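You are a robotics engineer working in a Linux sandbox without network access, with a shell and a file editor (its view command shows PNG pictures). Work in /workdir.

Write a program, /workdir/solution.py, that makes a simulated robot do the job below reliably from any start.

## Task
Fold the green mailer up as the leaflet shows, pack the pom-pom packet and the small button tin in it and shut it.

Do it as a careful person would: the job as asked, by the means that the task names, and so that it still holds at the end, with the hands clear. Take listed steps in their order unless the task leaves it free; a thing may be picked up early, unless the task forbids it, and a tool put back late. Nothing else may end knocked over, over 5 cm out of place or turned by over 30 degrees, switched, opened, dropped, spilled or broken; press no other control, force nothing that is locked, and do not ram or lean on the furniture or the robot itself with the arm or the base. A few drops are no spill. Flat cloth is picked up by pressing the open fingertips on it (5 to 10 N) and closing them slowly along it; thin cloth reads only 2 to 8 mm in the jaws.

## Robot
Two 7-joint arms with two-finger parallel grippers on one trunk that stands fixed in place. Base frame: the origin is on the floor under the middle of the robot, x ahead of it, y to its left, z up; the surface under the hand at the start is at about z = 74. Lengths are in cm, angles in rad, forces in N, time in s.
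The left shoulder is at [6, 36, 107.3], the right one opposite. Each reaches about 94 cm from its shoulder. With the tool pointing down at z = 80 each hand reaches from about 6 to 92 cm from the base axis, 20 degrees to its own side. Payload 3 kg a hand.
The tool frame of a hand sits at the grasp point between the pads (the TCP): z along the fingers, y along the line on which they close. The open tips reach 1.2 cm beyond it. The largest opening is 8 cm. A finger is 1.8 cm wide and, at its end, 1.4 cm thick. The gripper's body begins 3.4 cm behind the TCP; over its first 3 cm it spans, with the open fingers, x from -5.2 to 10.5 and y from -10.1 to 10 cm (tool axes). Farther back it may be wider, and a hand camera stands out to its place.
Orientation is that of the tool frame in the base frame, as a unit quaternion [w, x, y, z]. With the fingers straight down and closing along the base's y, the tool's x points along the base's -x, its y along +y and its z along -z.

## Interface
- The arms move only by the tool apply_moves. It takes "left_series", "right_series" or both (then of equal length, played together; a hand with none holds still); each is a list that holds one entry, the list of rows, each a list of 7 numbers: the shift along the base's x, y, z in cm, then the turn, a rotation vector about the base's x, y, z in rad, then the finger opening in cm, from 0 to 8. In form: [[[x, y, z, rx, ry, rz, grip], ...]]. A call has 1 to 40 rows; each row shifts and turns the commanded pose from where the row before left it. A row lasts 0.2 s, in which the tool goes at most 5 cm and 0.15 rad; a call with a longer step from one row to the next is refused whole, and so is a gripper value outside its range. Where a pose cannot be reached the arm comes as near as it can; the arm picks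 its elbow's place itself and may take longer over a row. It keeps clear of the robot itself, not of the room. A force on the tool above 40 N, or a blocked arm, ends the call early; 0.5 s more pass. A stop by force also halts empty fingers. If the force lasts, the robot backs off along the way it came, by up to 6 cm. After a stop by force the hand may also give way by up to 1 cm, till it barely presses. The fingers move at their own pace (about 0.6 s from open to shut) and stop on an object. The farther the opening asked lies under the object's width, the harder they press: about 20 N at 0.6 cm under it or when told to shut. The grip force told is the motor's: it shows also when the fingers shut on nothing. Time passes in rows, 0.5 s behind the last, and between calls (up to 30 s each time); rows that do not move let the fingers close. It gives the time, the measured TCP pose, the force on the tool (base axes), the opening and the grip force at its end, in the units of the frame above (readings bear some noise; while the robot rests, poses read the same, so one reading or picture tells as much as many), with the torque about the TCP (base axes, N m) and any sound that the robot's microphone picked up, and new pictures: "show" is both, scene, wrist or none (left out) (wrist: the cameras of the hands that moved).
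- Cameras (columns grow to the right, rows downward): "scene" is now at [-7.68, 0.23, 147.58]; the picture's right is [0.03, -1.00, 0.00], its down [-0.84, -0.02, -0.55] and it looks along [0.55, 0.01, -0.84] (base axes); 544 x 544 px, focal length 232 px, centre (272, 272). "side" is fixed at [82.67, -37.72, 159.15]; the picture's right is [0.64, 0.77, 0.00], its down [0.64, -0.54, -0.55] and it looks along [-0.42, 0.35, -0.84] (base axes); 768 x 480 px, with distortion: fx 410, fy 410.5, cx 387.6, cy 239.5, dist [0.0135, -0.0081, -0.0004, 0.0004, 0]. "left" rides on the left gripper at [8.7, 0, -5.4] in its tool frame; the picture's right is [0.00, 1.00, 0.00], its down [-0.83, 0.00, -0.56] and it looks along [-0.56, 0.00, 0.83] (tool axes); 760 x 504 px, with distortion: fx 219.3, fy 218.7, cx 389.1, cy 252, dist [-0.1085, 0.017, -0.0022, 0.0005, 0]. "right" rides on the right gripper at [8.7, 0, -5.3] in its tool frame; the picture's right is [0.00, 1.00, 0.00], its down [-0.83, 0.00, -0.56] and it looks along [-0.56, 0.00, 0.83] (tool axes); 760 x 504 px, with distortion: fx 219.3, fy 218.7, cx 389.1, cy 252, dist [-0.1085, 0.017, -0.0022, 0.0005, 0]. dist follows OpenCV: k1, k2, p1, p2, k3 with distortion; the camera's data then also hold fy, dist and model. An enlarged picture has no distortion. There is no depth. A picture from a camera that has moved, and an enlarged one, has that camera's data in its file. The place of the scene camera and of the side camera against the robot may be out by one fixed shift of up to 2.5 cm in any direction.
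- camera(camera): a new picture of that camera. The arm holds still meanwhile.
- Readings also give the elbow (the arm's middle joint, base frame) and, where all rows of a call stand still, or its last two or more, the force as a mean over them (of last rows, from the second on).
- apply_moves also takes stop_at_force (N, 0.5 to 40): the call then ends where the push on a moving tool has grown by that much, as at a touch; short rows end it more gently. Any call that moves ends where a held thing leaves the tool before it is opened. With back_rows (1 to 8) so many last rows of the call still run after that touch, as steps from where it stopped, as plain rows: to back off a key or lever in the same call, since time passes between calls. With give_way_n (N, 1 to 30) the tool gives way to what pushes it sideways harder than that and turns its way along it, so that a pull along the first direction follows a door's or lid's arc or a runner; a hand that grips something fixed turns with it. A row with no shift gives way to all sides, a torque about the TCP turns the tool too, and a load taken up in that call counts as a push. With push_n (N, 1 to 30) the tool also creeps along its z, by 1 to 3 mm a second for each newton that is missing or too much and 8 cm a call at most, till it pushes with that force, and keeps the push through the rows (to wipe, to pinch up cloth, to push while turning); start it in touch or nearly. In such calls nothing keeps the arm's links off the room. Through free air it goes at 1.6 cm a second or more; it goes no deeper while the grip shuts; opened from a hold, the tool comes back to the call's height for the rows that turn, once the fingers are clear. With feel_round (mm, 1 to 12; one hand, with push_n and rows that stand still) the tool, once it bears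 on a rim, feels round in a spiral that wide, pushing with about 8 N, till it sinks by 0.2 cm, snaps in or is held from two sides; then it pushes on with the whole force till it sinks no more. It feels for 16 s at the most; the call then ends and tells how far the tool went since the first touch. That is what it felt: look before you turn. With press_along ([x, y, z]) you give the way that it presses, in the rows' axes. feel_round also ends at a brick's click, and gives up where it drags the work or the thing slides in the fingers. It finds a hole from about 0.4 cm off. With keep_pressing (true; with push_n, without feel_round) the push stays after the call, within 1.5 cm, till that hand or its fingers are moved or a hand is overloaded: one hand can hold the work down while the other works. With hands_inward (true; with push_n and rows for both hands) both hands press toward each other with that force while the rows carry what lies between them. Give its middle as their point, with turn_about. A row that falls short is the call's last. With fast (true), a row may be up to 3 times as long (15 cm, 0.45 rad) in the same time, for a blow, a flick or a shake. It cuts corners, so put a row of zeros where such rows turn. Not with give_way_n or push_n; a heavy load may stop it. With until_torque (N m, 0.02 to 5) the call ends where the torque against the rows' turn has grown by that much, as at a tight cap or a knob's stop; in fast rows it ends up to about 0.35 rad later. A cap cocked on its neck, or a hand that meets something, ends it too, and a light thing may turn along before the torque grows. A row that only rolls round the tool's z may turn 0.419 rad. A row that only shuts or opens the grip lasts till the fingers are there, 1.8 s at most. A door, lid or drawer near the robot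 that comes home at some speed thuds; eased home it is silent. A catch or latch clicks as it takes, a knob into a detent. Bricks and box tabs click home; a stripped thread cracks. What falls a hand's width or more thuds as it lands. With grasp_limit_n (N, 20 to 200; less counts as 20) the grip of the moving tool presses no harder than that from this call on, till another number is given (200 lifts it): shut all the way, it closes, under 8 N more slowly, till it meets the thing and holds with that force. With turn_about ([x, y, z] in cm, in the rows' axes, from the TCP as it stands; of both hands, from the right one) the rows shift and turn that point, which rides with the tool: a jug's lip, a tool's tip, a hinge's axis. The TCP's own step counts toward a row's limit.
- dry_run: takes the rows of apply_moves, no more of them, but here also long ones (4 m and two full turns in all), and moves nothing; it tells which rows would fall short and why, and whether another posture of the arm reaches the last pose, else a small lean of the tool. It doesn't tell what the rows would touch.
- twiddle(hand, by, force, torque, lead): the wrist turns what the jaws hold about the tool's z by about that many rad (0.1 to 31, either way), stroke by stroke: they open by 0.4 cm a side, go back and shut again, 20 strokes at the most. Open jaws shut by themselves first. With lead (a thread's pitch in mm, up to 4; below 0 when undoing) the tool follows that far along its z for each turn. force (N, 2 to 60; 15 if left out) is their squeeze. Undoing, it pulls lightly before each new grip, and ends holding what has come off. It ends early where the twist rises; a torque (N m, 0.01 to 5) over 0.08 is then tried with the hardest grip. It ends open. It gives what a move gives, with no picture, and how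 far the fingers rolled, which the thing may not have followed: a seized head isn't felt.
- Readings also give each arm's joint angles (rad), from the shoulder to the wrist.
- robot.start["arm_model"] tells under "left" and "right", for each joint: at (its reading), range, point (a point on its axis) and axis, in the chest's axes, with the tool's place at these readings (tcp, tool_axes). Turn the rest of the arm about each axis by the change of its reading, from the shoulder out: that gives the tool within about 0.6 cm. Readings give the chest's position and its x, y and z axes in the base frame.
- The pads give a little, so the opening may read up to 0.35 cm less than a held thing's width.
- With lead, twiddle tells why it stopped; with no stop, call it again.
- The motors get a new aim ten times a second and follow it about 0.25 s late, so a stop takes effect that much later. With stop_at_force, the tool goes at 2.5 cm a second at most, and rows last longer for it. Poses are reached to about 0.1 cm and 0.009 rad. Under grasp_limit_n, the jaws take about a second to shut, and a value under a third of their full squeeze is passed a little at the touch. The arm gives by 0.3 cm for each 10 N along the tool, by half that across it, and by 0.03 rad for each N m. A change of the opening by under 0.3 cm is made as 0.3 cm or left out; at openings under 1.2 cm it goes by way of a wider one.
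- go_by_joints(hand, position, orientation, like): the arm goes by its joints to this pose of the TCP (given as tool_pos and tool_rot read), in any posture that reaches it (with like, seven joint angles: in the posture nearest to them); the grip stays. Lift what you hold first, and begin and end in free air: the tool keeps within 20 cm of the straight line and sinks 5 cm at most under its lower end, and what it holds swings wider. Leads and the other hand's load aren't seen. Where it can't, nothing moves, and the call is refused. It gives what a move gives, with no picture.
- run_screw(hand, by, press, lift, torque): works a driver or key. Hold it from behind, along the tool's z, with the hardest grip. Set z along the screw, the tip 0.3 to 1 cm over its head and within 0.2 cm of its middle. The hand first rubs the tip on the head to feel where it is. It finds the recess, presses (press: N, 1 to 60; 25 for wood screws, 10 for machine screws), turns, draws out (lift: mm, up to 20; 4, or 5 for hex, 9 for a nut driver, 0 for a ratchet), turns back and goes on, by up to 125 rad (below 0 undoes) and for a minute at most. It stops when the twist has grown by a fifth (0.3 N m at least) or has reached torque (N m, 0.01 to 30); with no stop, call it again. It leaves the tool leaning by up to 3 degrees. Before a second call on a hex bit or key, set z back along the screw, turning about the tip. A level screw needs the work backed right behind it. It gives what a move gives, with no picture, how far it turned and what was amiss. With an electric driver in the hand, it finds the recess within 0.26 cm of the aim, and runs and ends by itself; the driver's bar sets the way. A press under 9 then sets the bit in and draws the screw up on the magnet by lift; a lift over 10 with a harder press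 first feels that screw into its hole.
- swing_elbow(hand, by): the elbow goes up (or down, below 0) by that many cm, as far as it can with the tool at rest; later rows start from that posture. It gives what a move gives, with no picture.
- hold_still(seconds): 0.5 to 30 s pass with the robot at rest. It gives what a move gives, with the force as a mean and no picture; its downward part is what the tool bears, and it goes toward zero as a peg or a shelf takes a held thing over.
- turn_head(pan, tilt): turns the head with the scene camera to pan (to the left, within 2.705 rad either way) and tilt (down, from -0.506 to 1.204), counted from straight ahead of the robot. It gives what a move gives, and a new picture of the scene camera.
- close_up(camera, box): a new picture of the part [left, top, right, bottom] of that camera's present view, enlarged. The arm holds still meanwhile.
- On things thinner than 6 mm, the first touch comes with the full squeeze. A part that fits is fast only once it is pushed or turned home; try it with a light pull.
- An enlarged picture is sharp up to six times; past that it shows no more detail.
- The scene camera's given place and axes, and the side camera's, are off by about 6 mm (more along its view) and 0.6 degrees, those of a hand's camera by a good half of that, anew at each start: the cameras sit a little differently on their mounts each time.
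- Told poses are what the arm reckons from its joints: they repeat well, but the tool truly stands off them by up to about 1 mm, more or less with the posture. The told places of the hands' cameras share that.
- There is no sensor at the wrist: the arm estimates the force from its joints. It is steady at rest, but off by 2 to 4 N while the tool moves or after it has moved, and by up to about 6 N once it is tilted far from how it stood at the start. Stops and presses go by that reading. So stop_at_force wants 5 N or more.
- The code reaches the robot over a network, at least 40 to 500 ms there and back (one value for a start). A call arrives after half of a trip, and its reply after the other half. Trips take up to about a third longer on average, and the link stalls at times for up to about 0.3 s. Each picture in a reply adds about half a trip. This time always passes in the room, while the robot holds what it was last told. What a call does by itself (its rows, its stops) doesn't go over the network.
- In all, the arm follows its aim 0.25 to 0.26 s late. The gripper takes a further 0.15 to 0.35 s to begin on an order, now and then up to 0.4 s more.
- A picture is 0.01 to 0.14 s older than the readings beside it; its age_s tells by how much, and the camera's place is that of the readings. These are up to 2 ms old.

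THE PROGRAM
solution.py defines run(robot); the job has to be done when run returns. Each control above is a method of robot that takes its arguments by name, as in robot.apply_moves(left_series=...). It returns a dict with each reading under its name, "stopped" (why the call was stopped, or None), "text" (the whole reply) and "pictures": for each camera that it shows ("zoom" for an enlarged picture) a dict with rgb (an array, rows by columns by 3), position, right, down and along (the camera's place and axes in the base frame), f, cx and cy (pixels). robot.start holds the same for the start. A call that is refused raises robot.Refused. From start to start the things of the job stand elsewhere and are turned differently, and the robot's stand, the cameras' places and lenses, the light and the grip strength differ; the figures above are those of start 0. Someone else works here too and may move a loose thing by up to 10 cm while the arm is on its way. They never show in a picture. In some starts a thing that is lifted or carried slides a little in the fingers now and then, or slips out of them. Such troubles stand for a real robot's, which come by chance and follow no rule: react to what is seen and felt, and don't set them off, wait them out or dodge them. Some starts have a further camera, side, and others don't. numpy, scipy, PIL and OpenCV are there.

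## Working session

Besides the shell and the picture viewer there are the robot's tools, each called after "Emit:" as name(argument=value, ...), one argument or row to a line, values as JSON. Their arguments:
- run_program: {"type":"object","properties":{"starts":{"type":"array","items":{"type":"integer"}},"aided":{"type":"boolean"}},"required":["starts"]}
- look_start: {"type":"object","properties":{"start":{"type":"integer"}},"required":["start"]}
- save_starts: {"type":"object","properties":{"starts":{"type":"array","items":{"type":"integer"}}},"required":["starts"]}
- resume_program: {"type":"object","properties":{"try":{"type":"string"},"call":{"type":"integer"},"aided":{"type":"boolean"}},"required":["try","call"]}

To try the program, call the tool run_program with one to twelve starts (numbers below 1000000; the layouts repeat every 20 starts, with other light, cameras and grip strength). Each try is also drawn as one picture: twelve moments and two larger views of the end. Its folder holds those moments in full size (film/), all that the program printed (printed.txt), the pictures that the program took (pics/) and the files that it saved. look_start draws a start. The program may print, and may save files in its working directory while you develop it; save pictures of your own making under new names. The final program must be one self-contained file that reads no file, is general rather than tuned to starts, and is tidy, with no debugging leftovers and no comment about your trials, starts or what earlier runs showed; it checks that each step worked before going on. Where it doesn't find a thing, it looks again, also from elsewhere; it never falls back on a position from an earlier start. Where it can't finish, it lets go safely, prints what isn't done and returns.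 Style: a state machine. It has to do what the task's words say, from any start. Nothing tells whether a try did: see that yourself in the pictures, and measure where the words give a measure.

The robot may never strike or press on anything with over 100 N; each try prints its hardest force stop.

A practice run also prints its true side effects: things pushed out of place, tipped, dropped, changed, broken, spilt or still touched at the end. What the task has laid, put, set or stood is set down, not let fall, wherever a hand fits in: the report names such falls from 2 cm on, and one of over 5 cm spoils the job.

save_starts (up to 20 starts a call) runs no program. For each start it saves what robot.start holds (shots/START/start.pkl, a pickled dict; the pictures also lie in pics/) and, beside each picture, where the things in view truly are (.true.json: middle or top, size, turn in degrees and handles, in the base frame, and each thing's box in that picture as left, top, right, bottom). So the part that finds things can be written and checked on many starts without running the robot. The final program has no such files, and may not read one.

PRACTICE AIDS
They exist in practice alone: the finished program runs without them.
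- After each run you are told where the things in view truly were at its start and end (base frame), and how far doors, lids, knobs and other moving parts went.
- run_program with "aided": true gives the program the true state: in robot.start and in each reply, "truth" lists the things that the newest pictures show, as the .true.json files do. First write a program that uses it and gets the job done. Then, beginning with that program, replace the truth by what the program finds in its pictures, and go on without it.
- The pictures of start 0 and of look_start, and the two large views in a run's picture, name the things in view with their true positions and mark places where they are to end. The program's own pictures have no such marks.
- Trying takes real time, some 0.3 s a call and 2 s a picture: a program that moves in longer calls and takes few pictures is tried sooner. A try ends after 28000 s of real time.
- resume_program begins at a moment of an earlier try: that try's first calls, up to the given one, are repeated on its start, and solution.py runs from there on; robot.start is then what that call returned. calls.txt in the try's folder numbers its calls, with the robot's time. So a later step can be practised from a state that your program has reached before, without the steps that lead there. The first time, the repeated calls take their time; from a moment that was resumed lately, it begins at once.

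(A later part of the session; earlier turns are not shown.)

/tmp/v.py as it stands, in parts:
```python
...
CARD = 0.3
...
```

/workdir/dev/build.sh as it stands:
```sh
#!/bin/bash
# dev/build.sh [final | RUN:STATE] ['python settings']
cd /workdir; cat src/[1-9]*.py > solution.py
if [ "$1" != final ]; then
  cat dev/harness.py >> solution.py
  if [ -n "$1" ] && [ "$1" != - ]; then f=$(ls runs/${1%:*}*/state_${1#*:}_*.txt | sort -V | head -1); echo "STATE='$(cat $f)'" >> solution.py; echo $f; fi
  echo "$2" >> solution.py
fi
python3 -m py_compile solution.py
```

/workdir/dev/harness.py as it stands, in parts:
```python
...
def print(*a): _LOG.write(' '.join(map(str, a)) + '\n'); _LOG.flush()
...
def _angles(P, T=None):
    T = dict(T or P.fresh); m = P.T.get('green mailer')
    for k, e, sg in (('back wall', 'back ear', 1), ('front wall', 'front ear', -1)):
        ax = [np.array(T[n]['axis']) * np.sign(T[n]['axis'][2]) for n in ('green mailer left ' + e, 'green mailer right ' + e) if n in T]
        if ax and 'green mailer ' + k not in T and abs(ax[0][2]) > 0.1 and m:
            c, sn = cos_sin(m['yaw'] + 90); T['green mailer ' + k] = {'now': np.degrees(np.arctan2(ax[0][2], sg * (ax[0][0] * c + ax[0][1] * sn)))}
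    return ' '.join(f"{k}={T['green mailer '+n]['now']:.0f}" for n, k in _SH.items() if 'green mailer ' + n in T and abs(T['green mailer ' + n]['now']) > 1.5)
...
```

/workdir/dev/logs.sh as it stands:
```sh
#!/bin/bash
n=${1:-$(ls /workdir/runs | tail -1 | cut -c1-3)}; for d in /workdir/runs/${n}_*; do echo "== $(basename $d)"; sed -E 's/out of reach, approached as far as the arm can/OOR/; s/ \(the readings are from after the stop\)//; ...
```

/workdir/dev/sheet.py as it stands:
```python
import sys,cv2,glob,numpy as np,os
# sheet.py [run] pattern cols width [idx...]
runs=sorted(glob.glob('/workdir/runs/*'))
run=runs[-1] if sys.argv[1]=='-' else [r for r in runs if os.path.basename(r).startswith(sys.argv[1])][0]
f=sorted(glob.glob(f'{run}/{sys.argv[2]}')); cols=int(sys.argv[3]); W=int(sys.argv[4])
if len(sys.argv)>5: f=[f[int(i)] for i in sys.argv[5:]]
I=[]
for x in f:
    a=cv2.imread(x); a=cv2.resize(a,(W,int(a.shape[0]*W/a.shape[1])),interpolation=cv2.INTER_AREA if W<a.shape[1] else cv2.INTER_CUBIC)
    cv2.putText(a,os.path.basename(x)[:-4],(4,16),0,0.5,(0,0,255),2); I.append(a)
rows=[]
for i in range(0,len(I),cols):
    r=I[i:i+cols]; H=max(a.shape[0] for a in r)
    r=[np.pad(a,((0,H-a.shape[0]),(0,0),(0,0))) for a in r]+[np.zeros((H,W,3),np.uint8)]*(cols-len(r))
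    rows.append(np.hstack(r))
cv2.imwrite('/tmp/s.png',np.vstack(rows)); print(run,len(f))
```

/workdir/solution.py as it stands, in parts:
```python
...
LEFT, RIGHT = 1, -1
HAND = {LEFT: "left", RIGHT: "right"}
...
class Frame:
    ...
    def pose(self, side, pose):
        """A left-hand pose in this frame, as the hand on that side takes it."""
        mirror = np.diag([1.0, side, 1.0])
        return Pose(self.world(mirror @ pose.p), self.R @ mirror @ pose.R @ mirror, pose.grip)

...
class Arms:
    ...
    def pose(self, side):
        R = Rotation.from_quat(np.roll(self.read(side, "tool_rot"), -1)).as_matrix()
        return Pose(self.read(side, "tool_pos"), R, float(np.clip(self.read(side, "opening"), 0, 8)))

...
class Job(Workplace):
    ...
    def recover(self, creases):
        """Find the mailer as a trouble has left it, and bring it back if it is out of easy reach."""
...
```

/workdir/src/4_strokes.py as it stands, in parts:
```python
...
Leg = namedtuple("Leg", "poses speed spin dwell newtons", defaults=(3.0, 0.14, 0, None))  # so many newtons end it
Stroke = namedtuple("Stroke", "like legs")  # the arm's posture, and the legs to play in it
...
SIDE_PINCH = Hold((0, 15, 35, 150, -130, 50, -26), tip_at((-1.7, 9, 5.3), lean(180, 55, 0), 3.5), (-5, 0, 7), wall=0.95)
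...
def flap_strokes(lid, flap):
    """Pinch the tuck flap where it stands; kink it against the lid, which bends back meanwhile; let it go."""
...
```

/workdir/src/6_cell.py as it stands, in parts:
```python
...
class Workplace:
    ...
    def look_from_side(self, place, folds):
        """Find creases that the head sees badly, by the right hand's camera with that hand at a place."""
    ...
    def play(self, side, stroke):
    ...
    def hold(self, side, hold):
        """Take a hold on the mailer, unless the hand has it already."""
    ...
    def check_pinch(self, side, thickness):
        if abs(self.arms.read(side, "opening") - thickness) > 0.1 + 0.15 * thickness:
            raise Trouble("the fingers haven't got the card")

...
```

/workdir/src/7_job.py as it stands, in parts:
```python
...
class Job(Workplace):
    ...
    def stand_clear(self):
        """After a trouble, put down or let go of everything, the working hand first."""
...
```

```bash
cd /workdir; dev/logs.sh 111 | cut -c1-200
```

```text
== 111_start165
0 [0] find the mailer t=24 F2 e37 m26l4 (50.8,2.1,-9.1) err(0.1,-0.1,-0.1)  Table(z=74.0, edge=38.19, far=86.19)
1 [16] make room for the blank t=54 F3 e36 m26l4 (50.8,2.1,-9.1) err(0.1,-0.1,-0.1)  
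2 [42] square the blank t=107 F3 e35 m26l4 (47.1,3.0,-2.0) err(0.2,-0.1,0.0)  
3 [76] make room for the hands t=107 F0 e0 m999 (47.1,3.0,-2.0) err(0.2,-0.1,0.0)  
4 [78] raise the front wall t=170 F24 e37 m21r4 (47.2,3.0,-1.7) err(0.2,-0.1,0.3) front=89 Lfe=-22 Rfe=-22 ~92 
5 [111] loosen the back wall t=257 F16 e34 m26l4 (49.3,-0.1,-0.1) err(0.2,-0.1,-0.1) back=28 front=90 Lfe=-22 Rfe=-22 ~28 ~92 
6 [164] raise the back wall t=328 F22 e37 m23r4 (48.8,-0.1,-1.1) err(0.1,-0.1,-0.1) back=89 front=86 Lbe=-18 Lfe=-22 ~90 ~88 
7 [201] bring the mailer within ea t=361 F3 e34 m26l4 (52.1,-0.1,0.0) err(0.1,-0.1,0.0) back=85 front=89 Lbe=-18 Rbe=-18 Lfe=-22 Rfe=-22 ~86 ~92 
8 [222] turn in the right back ear t=410 F14 e34 m26l4 (52.1,-0.1,-0.2) err(0.2,-0.1,-0.2) back=70 front=89 Lbe=-18 Lfe=-22 Rfe=-22 ~71 ~92 ~94 
9 [249] turn in the right front ea t=440 F3 e36 m26r4 (52.1,-0.1,-0.1) err(0.1,-0.1,-0.1) back=71 front=79 Lbe=-17 Lfe=-22 ~71 ~80 ~81 
10 [262] turn in the left back ear t=493 F15 e36 m26l4 (52.0,-0.0,0.3) err(0.1,-0.1,0.3) back=69 front=79 Rbe=94 Lfe=-22 Rfe=80 ~69 ~80 ~91 
11 [291] turn in the left front ear t=522 F4 e35 m26l4 (52.1,-0.0,0.1) err(0.1,-0.1,0.1) back=69 front=78 Rbe=93 Rfe=80 ~69 ~80 ~81 
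12 [304] raise the right outer wall t=597 F7 e36 m26l4 (52.4,0.2,0.5) err(0.2,-0.1,0.5) back=83 front=90 Lbe=91 Rbe=93 Lfe=82 Rfe=86 Ro=44 ~84 ~44 
  #360 STOP stopped in row 3 (right hand): the held thing left the tool
  #372 NOTE heard: click, click
13 [344] lock the right inner wall t=658 F11 e36 m22r4 (52.2,-0.1,0.8) err(0.2,-0.1,-0.2) back=88 front=90 Lbe=90 Rbe=90 Lfe=82 Rfe=90 Ro=90 Rt=82 Ri=97 ~89 
14 [383] raise the left outer wall t=702 F6 e33 m26l4 (52.4,-0.2,1.3) err(0.2,-0.2,0.3) back=88 front=90 Lbe=90 Rbe=90 Lfe=86 Rfe=90 Lo=46 Ro=90 Rt=82 Ri=97 ~89 ~46 
  #423 STOP stopped in row 3 (left hand): the held thing left the tool
  #441 NOTE heard: click, click
15 [407] lock the left inner wall t=775 F19 e34 m22l4 (52.6,-0.3,1.3) err(0.2,-0.1,0.3) back=89 front=90 Lbe=90 Rbe=90 Lfe=90 Rfe=90 Lo=90 Ro=90 Lt=80 Rt=82 Li=99 Ri=97 ~89 
16 [454] level the right wall's top t=799 F18 e34 m26l4 (52.6,-0.3,1.2) err(0.2,-0.1,0.2) back=89 front=90 Lbe=90 Rbe=90 Lfe=90 Rfe=90 Lo=90 Ro=90 Lt=80 Rt=87 Li=99 Ri=92 ~89 
17 [470] level the left wall's top t=823 F18 e34 m26l4 (52.5,-0.3,1.2) err(0.1,-0.1,0.2) back=89 front=90 Lbe=90 Rbe=90 Lfe=90 Rfe=90 Lo=90 Ro=90 Lt=91 Rt=87 Li=89 Ri=92 ~89 
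   held: in box [-0.05  2.89] 0 [-0.28  2.88  1.2 ]
18 [486] pack the pom-pom packet t=867 F4 e34 m26l4 (52.5,-0.3,1.3) err(0.1,-0.2,0.3) back=89 front=90 Lbe=90 Rbe=90 Lfe=90 Rfe=90 Lo=90 Ro=90 Lt=91 Rt=87 Li=89 Ri=92 
   held: in box [ 0.02 -3.32] -70 [ 0.2  -3.18  1.2 ]
19 [520] pack the button tin t=907 F2 e36 m26l4 (52.5,-0.2,1.2) err(0.2,0.2,-0.8) back=89 front=90 Lbe=90 Rbe=90 Lfe=90 Rfe=90 Lo=90 Ro=90 Lt=91 Rt=87 Li=89 Ri=92 
20 [554] fold the right wing t=954 F4 e34 m24l4 (52.1,-0.3,1.4) err(-0.2,-0.1,0.4) back=89 front=90 Lbe=90 Lfe=90 Rfe=90 Lo=90 Lt=91 Rt=87 Li=90 Ri=92 ~92 
21 [578] fold the left wing t=1010 F5 e35 m21r5 (52.1,-0.4,1.7) err(-0.2,-0.2,0.7) Rw=92 back=89 front=90 Rbe=90 Lfe=90 Rfe=90 Ro=90 Lt=90 Rt=87 Li=90 Ri=93 ~91 
    side view q1.00 (52.4,-0.3,1.8) lid~-17 back 88
22 [605] fold the tuck flap t=1042 F5 e28 m26l4 (52.4,-0.3,1.8) err(0.2,-0.1,0.8) Rw=92 lid=-19 back=90 front=90 Rbe=90 Lfe=90 Rfe=90 Ro=90 Lt=90 Rt=87 Li=90 Ri=93 ~-17 
    side view q0.98 (51.9,-0.1,2.4) lid~96 back 88
    side view q0.99 (52.4,-0.3,1.8) lid~101 flap~90 back 88
23 [620] shut the lid t=1154 F13 e36 m23r4 (52.4,-0.3,1.8) err(0.2,-0.1,-0.2) Lw=91 Rw=92 back=91 front=89 Lbe=90 Rbe=90 Lfe=90 Rfe=90 Lo=90 Ro=90 Lt=89 Rt=87 Li=90 Ri=92 ~101 ~90 
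The mailer is folded, packed and shut.
== 111_start172
0 [0] find the mailer t=21 F4 e38 m26l4 (35.2,4.0,-15.9) err(-0.0,-0.0,0.1)  Table(z=74.0, edge=22.89, far=69.89)
1 [16] make room for the blank t=73 F3 e38 m5r4 (35.2,4.0,-15.9) err(-0.0,-0.0,0.1)  
2 [65] square the blank t=97 F2 e34 m12l4 (31.9,2.4,-0.4) err(-0.1,-0.1,-0.4)  
3 [81] make room for the hands t=97 F0 e0 m999 (31.9,2.4,-0.4) err(-0.1,-0.1,-0.4)  
4 [83] raise the front wall t=156 F26 e37 m16r4 (32.0,2.4,-0.0) err(0.0,-0.1,-0.0) front=88 Lfe=-19 ~88 
5 [117] loosen the back wall t=232 F15 e34 m14r4 (38.0,-0.0,0.1) err(-0.0,-0.1,0.1) back=27 front=90 Lfe=-19 Rfe=-19 ~26 ~91 
6 [168] raise the back wall t=293 F27 e37 m8l4 (37.8,0.1,-0.7) err(0.0,-0.0,0.3) back=91 front=79 Lbe=-24 Rbe=-24 Lfe=-19 ~93 ~78 
7 [202] bring the mailer within ea t=325 F2 e34 m8l4 (52.1,-0.2,0.0) err(0.1,-0.1,0.0) back=87 front=88 Lbe=-24 Rbe=-24 Lfe=-19 Rfe=-19 ~87 ~89 
8 [223] turn in the right back ear t=369 F16 e34 m26l4 (52.0,-0.2,-0.3) err(0.0,-0.1,0.7) back=74 front=88 Lbe=-24 Lfe=-19 Rfe=-19 ~74 ~89 ~96 
9 [249] turn in the right front ea t=396 F3 e36 m26r4 (52.1,-0.2,-0.1) err(0.1,-0.1,-0.1) back=75 front=78 Lbe=-24 Lfe=-19 ~75 ~80 ~81 
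10 [262] turn in the left back ear t=446 F13 e36 m26l4 (52.0,-0.1,0.4) err(0.1,-0.0,0.4) back=70 front=78 Rbe=95 Lfe=-19 Rfe=81 ~70 ~79 ~94 
11 [291] turn in the left front ear t=472 F3 e35 m26l4 (52.0,-0.1,0.2) err(0.0,0.0,0.2) back=70 front=78 Rbe=95 Rfe=81 ~70 ~80 ~81 
12 [304] raise the right outer wall t=541 F6 e36 m26l4 (52.4,0.1,0.6) err(0.2,0.1,0.6) back=84 front=90 Lbe=92 Rbe=95 Lfe=81 Rfe=86 Ro=44 ~86 ~43 
  #370 STOP stopped in row 15 (right hand): the held thing left the tool
  #417 NOTE heard: click, click
13 [343] lock the right inner wall t=658 F22 e36 m22r4 (52.6,-0.0,1.2) err(0.2,-0.0,0.2) back=88 front=89 Lbe=92 Rbe=90 Lfe=80 Rfe=90 Ro=90 Rt=80 Ri=99 ~89 
14 [431] raise the left outer wall t=699 F6 e33 m26l4 (52.8,-0.0,1.9) err(0.2,-0.0,0.9) back=88 front=90 Lbe=91 Rbe=90 Lfe=86 Rfe=90 Lo=46 Ro=90 Rt=80 Ri=99 ~89 ~45 
  #489 NOTE heard: click, click
15 [455] lock the left inner wall t=768 F23 e34 m22l4 (53.0,0.1,2.6) err(0.1,-0.0,0.6) back=89 front=90 Lbe=90 Rbe=90 Lfe=90 Rfe=90 Lo=90 Ro=90 Lt=82 Rt=80 Li=98 Ri=99 ~89 
16 [505] level the right wall's top t=790 F19 e34 m26l4 (53.0,0.1,2.6) err(0.2,-0.0,0.6) back=89 front=90 Lbe=90 Rbe=90 Lfe=90 Rfe=90 Lo=90 Ro=90 Lt=82 Rt=89 Li=98 Ri=90 ~89 
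17 [522] level the left wall's top t=811 F22 e34 m26l4 (53.0,0.1,2.5) err(0.2,-0.0,0.5) back=89 front=90 Lbe=90 Rbe=90 Lfe=90 Rfe=90 Lo=90 Ro=90 Lt=93 Rt=89 Li=87 Ri=90 ~89 
   held: in box [-0.13  2.89] 2 [-0.13  2.92  1.2 ]
18 [538] pack the pom-pom packet t=849 F3 e34 m22l7 (53.0,0.1,2.5) err(0.2,-0.1,0.5) back=89 front=90 Lbe=90 Lfe=90 Rfe=90 Lo=90 Ro=90 Lt=93 Rt=89 Li=87 Ri=90 
  #589 STOP stopped in row 2 (right hand): the held thing left the tool
  !! Dropped stopped in row 2 (right hand): the held thing left the tool
19 [572] pack the button tin t=865 F3 e36 m26l4 (53.0,0.1,2.4) err(0.2,-0.1,0.4) back=89 front=90 Lbe=90 Rbe=90 Lfe=90 Rfe=90 Lo=90 Ro=90 Lt=93 Rt=89 Li=87 Ri=90 
Trying to pack the button tin: stopped in row 2 (right hand): the held thing left the tool
   held: in box None None [  3.24 -33.82   0.9 ]
   held: in box [-0.17 -2.98] -82 [ 0.32 -3.27  1.2 ]
19 [605] pack the button tin t=924 F3 e36 m26l4 (52.9,0.2,2.4) err(0.1,0.4,-0.6) back=89 front=90 Lbe=90 Rbe=90 Lfe=90 Rfe=90 Lo=90 Ro=90 Lt=93 Rt=89 Li=87 Ri=90 
20 [645] fold the right wing t=967 F3 e34 m24l4 (52.6,0.2,3.8) err(-0.2,-0.0,0.8) back=89 front=90 Lbe=90 Lfe=90 Rfe=90 Lo=90 Lt=93 Rt=89 Li=87 Ri=90 ~93 
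21 [669] fold the left wing t=1018 F5 e35 m14r5 (52.8,0.1,4.4) err(0.2,-0.0,0.4) Rw=92 back=89 front=90 Rbe=90 Lfe=90 Rfe=90 Ro=90 Lt=92 Rt=89 Li=87 Ri=92 ~92 
    side view q0.98 (52.8,0.1,4.4) lid~-18 back 88
22 [696] fold the tuck flap t=1048 F7 e28 m26l4 (52.8,0.1,4.4) err(0.2,-0.0,0.4) Rw=92 lid=-20 back=89 front=90 Rbe=90 Lfe=90 Rfe=90 Ro=90 Lt=92 Rt=89 Li=87 Ri=92 ~-18 
    side view q1.00 (52.4,0.0,4.9) lid~103 back 88
    side view q0.98 (52.6,0.1,5.1) lid~98 flap~90 back 88
23 [711] shut the lid t=1147 F17 e36 m25r4 (52.6,0.1,5.1) err(0.1,0.0,0.1) Lw=92 Rw=92 back=91 front=89 Lbe=90 Rbe=90 Lfe=90 Rfe=90 Lo=90 Ro=90 Lt=91 Rt=89 Li=88 Ri=90 ~98 ~90 
The mailer is folded, packed and shut.
== 111_start73
0 [0] find the mailer t=20 F4 e36 m26l4 (41.1,3.8,-19.3) err(0.1,0.0,-0.3)  Table(z=74.0, edge=23.29, far=71.29)
1 [16] make room for the blank t=71 F3 e36 m8l4 (41.1,3.8,-19.3) err(0.1,0.0,-0.3)  
2 [65] square the blank t=161 F4 e35 m17l4 (32.4,-3.3,-2.9) err(0.1,0.0,0.1)  
3 [131] make room for the hands t=161 F0 e0 m999 (32.4,-3.3,-2.9) err(0.1,0.0,0.1)  
4 [133] raise the front wall t=217 F26 e37 m8r4 (32.5,-3.3,-2.4) err(0.1,0.0,-0.4) front=88 Rfe=-22 ~92 
5 [166] loosen the back wall t=289 F18 e34 m15r4 (39.6,-0.1,0.2) err(0.2,-0.1,0.2) back=28 front=90 Lfe=-22 Rfe=-22 ~28 ~92 
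6 [217] raise the back wall t=350 F23 e37 m10l4 (39.3,-0.0,-1.2) err(0.2,-0.0,-0.2) back=89 front=85 Lbe=-19 Rbe=-19 Lfe=-22 ~90 ~84 
7 [252] bring the mailer within ea t=380 F4 e34 m10l4 (52.1,-0.2,-0.0) err(-0.0,-0.1,-0.0) back=86 front=88 Lbe=-19 Rbe=-19 Lfe=-22 Rfe=-22 ~87 ~93 
8 [273] turn in the right back ear t=424 F18 e34 m26l4 (52.1,-0.2,-0.3) err(0.1,0.0,-0.3) back=71 front=88 Lbe=-18 Lfe=-22 Rfe=-22 ~71 ~89 ~94 
9 [300] turn in the right front ea t=450 F1 e36 m26r4 (52.1,-0.2,-0.1) err(0.0,0.0,-0.1) back=72 front=78 Lbe=-18 Lfe=-22 ~71 ~80 ~81 
10 [313] turn in the left back ear t=499 F15 e36 m26l4 (52.0,-0.2,0.2) err(0.0,0.0,0.2) back=69 front=78 Rbe=93 Lfe=-22 Rfe=81 ~68 ~80 ~90 
11 [344] turn in the left front ear t=525 F4 e36 m26l4 (52.1,-0.2,0.1) err(0.0,0.0,0.1) back=69 front=77 Rbe=93 Rfe=81 ~68 ~80 ~81 
12 [357] raise the right outer wall t=591 F7 e36 m26l4 (52.2,0.0,0.3) err(0.0,0.0,0.3) back=82 front=90 Lbe=89 Rbe=93 Lfe=82 Rfe=86 Ro=44 ~83 ~44 
  #413 STOP stopped in row 3 (right hand): the held thing left the tool
  #425 STOP stopped in row 15 (right hand): the held thing left the tool
13 [397] lock the right inner wall t=646 F16 e36 m22r4 (52.2,-0.1,0.3) err(0.0,-0.0,0.3) back=88 front=90 Lbe=89 Rbe=90 Lfe=81 Rfe=90 Ro=90 Rt=81 Ri=98 ~89 
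14 [438] raise the left outer wall t=686 F6 e33 m26l4 (52.4,-0.1,0.7) err(0.1,-0.1,0.7) back=88 front=90 Lbe=89 Rbe=90 Lfe=86 Rfe=90 Ro=90 Rt=81 Ri=98 ~89 ~45 
  #479 STOP stopped in row 2 (left hand): the held thing left the tool
  #503 NOTE heard: click, click
15 [462] lock the left inner wall t=760 F21 e34 m21l4 (52.6,0.1,0.8) err(0.1,0.0,-0.2) back=89 front=90 Lbe=90 Rbe=90 Lfe=90 Rfe=90 Lo=90 Ro=90 Lt=80 Rt=81 Li=99 Ri=98 ~89 
16 [517] level the right wall's top t=780 F20 e34 m26l4 (52.6,0.1,0.8) err(0.1,-0.0,-0.2) back=89 front=90 Lbe=90 Rbe=90 Lfe=90 Rfe=90 Lo=90 Ro=90 Lt=80 Rt=90 Li=99 Ri=90 ~89 
17 [533] level the left wall's top t=802 F22 e34 m26l4 (52.5,0.2,0.7) err(0.1,-0.0,-0.3) back=89 front=90 Lbe=90 Rbe=90 Lfe=90 Rfe=90 Lo=90 Ro=90 Lt=93 Rt=90 Li=87 Ri=90 ~89 
  #568 STOP stopped in row 12 (left hand): the held thing left the tool
  !! Dropped stopped in row 12 (left hand): the held thing left the tool
18 [550] pack the pom-pom packet t=821 F4 e34 m24l7 (52.5,0.2,0.7) err(0.1,-0.0,-0.3) back=89 front=90 Lbe=90 Lfe=90 Lo=90 Lt=93 Rt=90 Li=87 
Trying to pack the pom-pom packet: stopped in row 12 (left hand): the held thing left the tool
   held: in box None None [-0.49 19.24  0.9 ]
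  #664 STOP stopped in row 16 (left hand): the held thing left the tool
  !! Dropped stopped in row 16 (left hand): the held thing left the tool
18 [584] pack the pom-pom packet t=929 F4 e34 m23l7 (52.1,0.1,0.0) err(0.1,0.1,0.0) back=89 front=90 Lbe=90 Lfe=90 Lo=90 Lt=93 Rt=90 Li=87 Ri=90 
Trying to pack the pom-pom packet: stopped in row 16 (left hand): the held thing left the tool
   held: in box [0.3  2.74] -2 [0.04 2.62 1.2 ]
18 [680] pack the pom-pom packet t=955 F4 e34 m26l4 (52.1,0.3,-2.3) err(0.2,-0.0,-0.3) back=89 front=90 Lbe=90 Rbe=90 Lfe=90 Rfe=90 Lo=90 Ro=90 Lt=93 Rt=90 Li=87 Ri=90 
   held: in box [ 0.03 -3.31] -71 [ 0.37 -3.16  1.2 ]
19 [687] pack the button tin t=988 F3 e36 m26l4 (52.1,0.3,-2.3) err(0.2,0.3,-0.3) back=89 front=90 Lbe=90 Rbe=90 Lfe=90 Rfe=90 Lo=90 Ro=90 Lt=93 Rt=90 Li=87 Ri=90 
20 [721] fold the right wing t=1031 F4 e34 m18l5 (52.1,0.2,-1.6) err(0.3,-0.1,0.4) back=89 front=90 Lbe=90 Lfe=90 Rfe=90 Lo=90 Lt=93 Rt=90 Li=88 Ri=90 ~92 
21 [745] fold the left wing t=1080 F5 e35 m23l4 (52.2,0.3,-2.2) err(0.4,0.0,-0.2) Rw=92 back=89 front=90 Rbe=90 Lfe=90 Rfe=90 Ro=90 Lt=92 Rt=90 Li=88 Ri=91 ~94 
    side view q0.93 (51.8,0.4,-2.0) lid~-21 back 88
22 [772] fold the tuck flap t=1110 F6 e27 m26l4 (51.8,0.4,-2.0) err(0.1,0.1,0.0) Rw=92 lid=-21 back=89 front=90 Rbe=90 Lfe=90 Rfe=90 Ro=90 Lt=92 Rt=90 Li=88 Ri=91 ~-21 
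    side view q0.83 (51.9,-0.1,-1.8) lid~87 back 88
    side view q0.98 (51.7,0.2,-1.9) lid~99 flap~90 back 88
23 [787] shut the lid t=1206 F13 e36 m24r4 (51.7,0.2,-1.9) err(-0.1,-0.1,-0.9) Lw=94 Rw=92 back=91 front=89 Lbe=90 Rbe=90 Lfe=90 Rfe=90 Lo=90 Ro=90 Lt=91 Rt=92 Li=88 Ri=88 ~99 ~90 
The mailer is folded, packed and shut.
```

```bash
cd /workdir; dev/build.sh final; cp solution.py /tmp/final_e.py; cat > /tmp/after.py <<'E'
def AFTER(job):
    job.holds = {LEFT: None, RIGHT: None}; job.arms.aim = {s: job.arms.pose(s) for s in HAND}
    job.troubles["fold the tuck flap"] = 1
    job.recover({"lid": -17})
E
dev/build.sh 111_start165:22 "LOOKS=True
$(cat /tmp/after.py)"; ls runs/111_start172/state_2*
```

```text
runs/111_start165/state_22_605.txt
runs/111_start172/state_20_645.txt
runs/111_start172/state_21_669.txt
runs/111_start172/state_22_696.txt
runs/111_start172/state_23_711.txt
runs/111_start172/state_2_65.txt
```

Emit:
resume_program(
  try="103_start165",
  call=471,
  aided=true,
)

```text
start 165: the program ran to its end; ended at 1138 s after 58 calls; force stops 0; side effects: none; picture: runs/112_start165/film.png
truly, at the start (base frame, cm): green mailer middle [50.7, 2.2, 74.1], turned -99.0 degrees; pom-pom packet middle [71.7, 39.4, 74.9], turned -65.0 degrees; green mailer inside top [51.0, 2.1, 74.3], turned -99.0 degrees; small button tin middle [50.3, -29.6, 74.9], turned 24.0 degrees; holder rod middle [55.1, 65.2, 77.1], turned 89.0 degrees; holder rod middle [60.3, 65.2, 77.1], turned 89.0 degrees; green mailer right back ear middle [57.4, -10.6, 74.1], turned to 0.0 degrees (shut 90.0, open 0.0); green mailer right wall top middle [48.1, -13.6, 74.1], turned to 0.0 degrees (shut 90.0, open 0.0); green mailer right outer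 wall middle [48.6, -10.2, 74.1], turned to -0.0 degrees (shut 90.0, open 0.0); green mailer right inner wall middle [47.5, -17.0, 74.1], turned to 0.0 degrees (shut 90.0, open 0.0); rod rest middle [60.5, 62.5, 75.5], turned -90.0 degrees; locking pin middle [66.3, 68.7, 76.6], turned -90.0 degrees; green mailer right lid wing middle [66.2, -11.0, 74.1], turned to 0.0 degrees (shut 90.0, open 0.0); green mailer right front ear middle [40.3, -7.8, 74.1], turned to -0.0 degrees (shut 90.0, open 0.0); end board middle [60.5, 55.3, 79.1], turned -90.0 degrees; green mailer back wall middle [59.4, 0.8, 74.1], turned to -0.0 degrees (shut 90.0, open 0.0)
truly, at the end (base frame, cm): green mailer middle [52.6, -0.2, 74.1], turned -90.0 degrees; pom-pom packet middle [52.7, 2.7, 75.2], turned 0.0 degrees; small button tin middle [53.0, -3.2, 75.2], turned 23.0 degrees; green mailer right wall top middle [52.6, -9.2, 80.5], turned to 86.4 degrees (shut 90.0, open 0.0); green mailer left wall top middle [52.6, 8.8, 80.4], turned to 91.0 degrees (shut 90.0, open 0.0); green mailer right front ear middle [49.4, -9.2, 77.2], turned to 89.5 degrees (shut 90.0, open 0.0); green mailer right outer wall middle [52.6, -9.6, 77.3], turned to 89.6 degrees (shut 90.0, open 0.0); green mailer left outer wall middle [52.6, 9.2, 77.3], turned to 89.6 degrees (shut 90.0, open 0.0); green mailer right lid wing middle [52.7, -8.4, 77.9], turned to 90.8 degrees (shut 90.0, open 0.0); green mailer right inner wall middle [52.6, -8.8, 77.4], turned to 92.9 degrees (shut 90.0, open 0.0); green mailer left lid wing middle [52.7, 7.9, 77.9], turned to 91.8 degrees (shut 90.0, open 0.0); green mailer left inner wall middle [52.6, 8.4, 77.3], turned to 88.3 degrees (shut 90.0, open 0.0); green mailer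 lid middle [52.7, -0.2, 80.2], turned to 91.5 degrees (shut 90.0, open 0.0); green mailer front wall middle [46.9, -0.2, 77.3], turned to 89.3 degrees (shut 90.0, open 0.0); green mailer tuck flap middle [47.2, -0.2, 77.2], turned to 88.1 degrees (shut 90.0, open 0.0); green mailer back wall middle [58.2, -0.2, 77.3], turned to 90.9 degrees (shut 90.0, open 0.0)
truly, parts that move: green mailer right back ear turns from 90 (shut) to 0 (open) degrees: 0 at the start, 0 to 0 on the way, 0 at the end; green mailer right wall top turns from 90 (shut) to 0 (open) degrees: 0 at the start, 0 to 87.4 on the way, 86.4 at the end; green mailer right outer wall turns from 90 (shut) to 0 (open) degrees: -0 at the start, -0 to 90.4 on the way, 89.6 at the end; green mailer right inner wall turns from 90 (shut) to 0 (open) degrees: 0 at the start, 0 to 93.2 on the way, 92.9 at the end; green mailer right lid wing turns from 90 (shut) to 0 (open) degrees: 0 at the start, 0 to 90.9 on the way, 90.8 at the end; green mailer right front ear turns from 90 (shut) to 0 (open) degrees: -0 at the start, -0 to 90 on the way, 89.5 at the end; green mailer back wall turns from 90 (shut) to 0 (open) degrees: -0 at the start, -0 to 91.2 on the way, 90.9 at the end; green mailer tuck flap turns from 90 (shut) to 0 (open) degrees: 1 at the start, 1 to 128.9 on the way, 88.1 at the end
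```

```bash
cd /workdir; dev/logs.sh 112 | cut -c1-200; python3 dev/sheet.py 112 'pics/*_right.png' 2 760
```

```text
== 112_start165
    #606 look (52.8,-0.3,0.2) err(0.2,-0.1,0.2) q0.97 n185 lid~22
    side view q0.99 (52.9,-0.0,-2.3) lid~-8 flap~74 back 88
    side view q1.00 (52.8,-0.4,-0.3) lid~-8 back 88
    #613 look (52.8,-0.4,-0.3) err(0.2,-0.2,-0.3) q1.00 n242 lid~-8
22 [606] fold the tuck flap t=1036 F2 e34 m26l4 (52.8,-0.4,-0.3) err(0.2,-0.2,-0.3) Lw=92 Rw=91 flap=74 lid=-14 front=90 Rfe=90 Lo=90 Ro=90 Lt=91 Rt=87 Li=88 Ri=93 ~-8 
    #616 in_place True q0.99 n245 (52.8,-0.4,-0.3) err(0.2,-0.2,-0.3)
    side view q0.99 (52.4,-0.1,-0.0) lid~103 back 88
    side view q0.98 (52.8,-0.3,0.1) lid~98 flap~90 back 88
    #663 look (52.8,-0.3,0.1) err(0.2,-0.1,0.1) q0.98 n170 lid~98 flap~90
23 [613] shut the lid t=1137 F15 e37 m26l4 (52.8,-0.3,0.1) err(0.2,-0.1,0.1) Lw=92 Rw=91 flap=88 lid=92 back=91 front=89 Rfe=90 Lo=90 Ro=90 Lt=91 Rt=86 Li=88 Ri=93 ~98 ~90 
The mailer is folded, packed and shut.
/workdir/runs/112_start165 2
```

View /tmp/s.png

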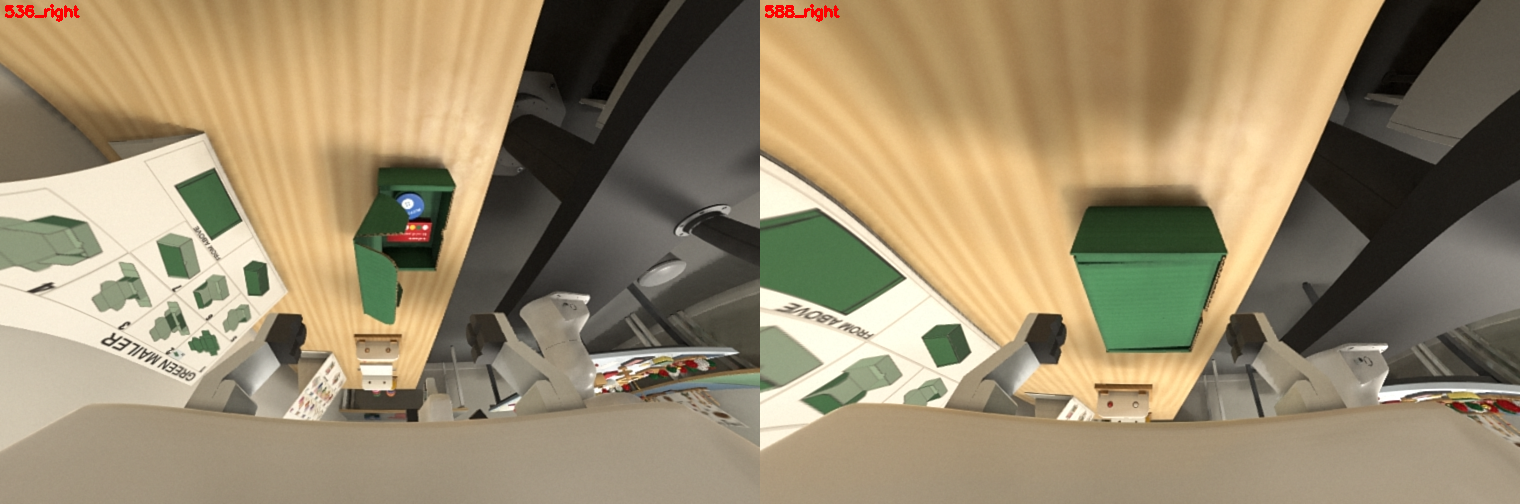

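```bash
cd /workdir; cat > /tmp/after.py <<'E'
def AFTER(job):
    job.troubles["fold the tuck flap"] = 1
    job.stand_clear(); job.recover({"lid": -17})
    job.look_from_side((4, 15, 32), {"lid": -8, "flap": 30}); print('flat', job.mailer.folds['lid'], job.mailer.folds['flap'], _angles(job.robot))
    for n in (1, 2):
        pinch, kink, release = flap_strokes(job.mailer.folds['lid'], job.mailer.folds['flap'])
        job.hold(RIGHT, SIDE_PINCH); job.play(LEFT, pinch); job.check_pinch(LEFT, CARD)
        job.play(LEFT, Stroke(None, [Leg(kink.legs[0].poses[:-4 + n + 1], 0.5, 0.08)]))
        job.stand_clear(); job.recover({"lid": -17})
        job.look_from_side((4, 15, 32), {"lid": -8, "flap": 30}); print('part', job.mailer.folds['lid'], job.mailer.folds['flap'], _angles(job.robot))
E
dev/build.sh 111_start172:22 "LOOKS=True
$(cat /tmp/after.py)"
```

```text
runs/111_start172/state_22_696.txt
```

Emit:
resume_program(
  try="111_start172",
  call=696,
  aided=true,
)

```text
start 172: the program ran to its end; ended at 1307 s after 145 calls; force stops 0; side effects: none; picture: runs/113_start172/film.png
truly, at the start (base frame, cm): green mailer middle [35.2, 4.0, 74.1], turned -106.0 degrees; pom-pom packet middle [42.8, 40.3, 74.9], turned -169.0 degrees; green mailer inside top [35.6, 3.9, 74.3], turned -106.0 degrees; small button tin middle [31.2, -28.9, 74.9], turned -120.0 degrees; green mailer right lid wing middle [49.2, -10.8, 74.1], turned to 0.0 degrees (shut 90.0, open 0.0); green mailer tuck flap middle [60.0, -2.9, 74.1], turned to -0.0 degrees (shut 90.0, open 0.0); green mailer lid middle [52.0, -0.7, 74.1], turned to -0.0 degrees (shut 90.0, open 0.0); green mailer right back ear middle [40.5, -9.4, 74.1], turned to 0.0 degrees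 (shut 90.0, open 0.0); green mailer back wall middle [43.7, 1.6, 74.1], turned to -0.0 degrees (shut 90.0, open 0.0); green mailer left lid wing middle [54.9, 9.4, 74.1], turned to 0.0 degrees (shut 90.0, open 0.0); end board middle [45.5, 55.3, 79.1], turned -90.0 degrees; green mailer right outer wall middle [31.8, -8.0, 74.1], turned to -0.0 degrees (shut 90.0, open 0.0); green mailer right wall top middle [30.9, -11.4, 74.1], turned to 0.0 degrees (shut 90.0, open 0.0); green mailer left back ear middle [46.7, 12.7, 74.1], turned to 0.0 degrees (shut 90.0, open 0.0); mailer leaflet middle [79.6, 10.0, 87.3], turned -85.0 degrees; green mailer right inner wall middle [30.0, -14.7, 74.1], turned to 0.0 degrees (shut 90.0, open 0.0)
truly, at the end (base frame, cm): green mailer middle [52.5, 0.0, 74.1], turned -85.0 degrees; pom-pom packet middle [52.4, 2.9, 75.2], turned -175.0 degrees; green mailer inside top [52.9, 0.0, 74.3], turned -85.0 degrees; small button tin middle [53.3, -2.9, 75.2], turned -108.0 degrees; green mailer left wall top middle [51.8, 9.0, 80.4], turned to 91.4 degrees (shut 90.0, open 0.0); green mailer right wall top middle [53.2, -9.0, 80.5], turned to 86.2 degrees (shut 90.0, open 0.0); green mailer left outer wall middle [51.7, 9.3, 77.3], turned to 89.6 degrees (shut 90.0, open 0.0); green mailer right front ear middle [50.1, -9.2, 77.2], turned to 89.5 degrees (shut 90.0, open 0.0); green mailer left front ear middle [48.6, 8.7, 77.2], turned to 89.5 degrees (shut 90.0, open 0.0); green mailer right outer wall middle [53.2, -9.3, 77.3], turned to 89.6 degrees (shut 90.0, open 0.0); green mailer left lid wing middle [52.0, 8.1, 77.9], turned to 91.7 degrees (shut 90.0, open 0.0); green mailer left inner wall middle [51.8, 8.6, 77.3], turned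 to 88.0 degrees (shut 90.0, open 0.0); green mailer right inner wall middle [53.2, -8.6, 77.4], turned to 93.2 degrees (shut 90.0, open 0.0); green mailer right lid wing middle [53.3, -8.1, 77.9], turned to 91.8 degrees (shut 90.0, open 0.0); green mailer left back ear middle [54.8, 9.2, 77.1], turned to 89.5 degrees (shut 90.0, open 0.0); green mailer right back ear middle [56.3, -8.7, 77.1], turned to 89.5 degrees (shut 90.0, open 0.0)
truly, parts that move: green mailer right lid wing turns from 90 (shut) to 0 (open) degrees: 0 at the start, 0 to 157.8 on the way, 91.8 at the end; green mailer tuck flap turns from 90 (shut) to 0 (open) degrees: -0 at the start, -0 to 116.3 on the way, 88.1 at the end; green mailer lid turns from 90 (shut) to 0 (open) degrees: -0 at the start, -39.7 to 91.5 on the way, 91.5 at the end; green mailer right back ear turns from 90 (shut) to 0 (open) degrees: 0 at the start, -51.8 to 162.1 on the way, 89.5 at the end; green mailer back wall turns from 90 (shut) to 0 (open) degrees: -0 at the start, -0 to 154.4 on the way, 90.9 at the end; green mailer left lid wing turns from 90 (shut) to 0 (open) degrees: 0 at the start, -2.4 to 157.3 on the way, 91.7 at the end; green mailer right outer wall turns from 90 (shut) to 0 (open) degrees: -0 at the start, -0.3 to 90.4 on the way, 89.6 at the end; green mailer right wall top turns from 90 (shut) to 0 (open) degrees: 0 at the start, -0.1 to 99.3 on the way, 86.2 at the end
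```

```bash
cd /workdir; dev/logs.sh 113 | cut -c1-200
```

```text
== 113_start172
    #702 look (52.8,0.1,4.2) err(0.2,-0.0,0.2) q0.99 n250 lid~2
flat 1.05 1.38 Lw=92 Rw=92 back=89 front=90 Lbe=90 Lfe=90 Rfe=90 Lo=90 Ro=90 Lt=92 Rt=88 Li=87 Ri=92
    #712 in_place True q0.99 n215 (52.8,0.1,4.2) err(0.2,-0.0,0.2)
    #730 look (52.8,0.1,4.2) err(0.2,-0.0,0.2) q0.98 n230 lid~5
part -1.61 8.52 Lw=92 Rw=92 flap=17 back=89 front=90 Lbe=90 Lfe=90 Rfe=90 Lo=90 Ro=90 Lt=92 Rt=87 Li=87 Ri=93
    #740 in_place True q0.98 n185 (52.8,0.1,4.2) err(0.2,-0.0,0.2)
    #758 look (52.8,0.0,4.4) err(0.2,0.0,0.4) q0.99 n220 lid~2
part -8.25 29.42 Lw=92 Rw=92 back=89 front=90 Lbe=90 Rbe=90 Lfe=90 Rfe=90 Lo=90 Ro=90 Lt=92 Rt=87 Li=87 Ri=93
    side view q0.93 (52.9,-0.1,3.1) lid~-7 flap~28 back 88
    #773 in_place True q1.00 n220 (52.8,0.0,4.4) err(0.2,0.0,0.4)
    side view q0.99 (52.7,-0.1,4.7) lid~-18 back 88
    #788 look (52.7,-0.1,4.7) err(0.2,-0.1,0.7) q0.99 n190 lid~-18
22 [764] fold the tuck flap t=1207 F6 e35 m12r5 (52.7,-0.1,4.7) err(0.2,-0.1,0.7) Rw=92 lid=-21 back=89 front=90 Rbe=90 Lfe=90 Rfe=90 Ro=90 Lt=92 Rt=87 Li=87 Ri=94 ~-18 
    #795 in_place True q0.99 n240 (52.7,-0.1,4.7) err(0.2,-0.1,0.7)
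    side view q1.00 (52.4,-0.1,5.8) lid~96 back 88
    side view q0.98 (52.7,-0.0,5.0) lid~98 flap~90 back 88
    #841 look (52.7,-0.0,5.0) err(0.2,-0.0,0.0) q0.98 n168 lid~98 flap~90
23 [788] shut the lid t=1305 F16 e37 m25r4 (52.7,-0.0,5.0) err(0.2,-0.0,0.0) Lw=92 Rw=92 back=91 front=89 Lbe=90 Rbe=90 Lfe=90 Rfe=90 Lo=90 Ro=90 Lt=91 Rt=86 Li=88 Ri=93 ~98 ~90 
The mailer is folded, packed and shut.
```

```bash
cd /workdir; dev/build.sh final; cmp solution.py /tmp/final_e.py; rm -rf /tmp/src_114; cp -r src /tmp/src_114; awk 'length>120' solution.py; python3 -m pyflakes solution.py 2>&1 | head
```

```text
python3.13: No module named pyflakes
```

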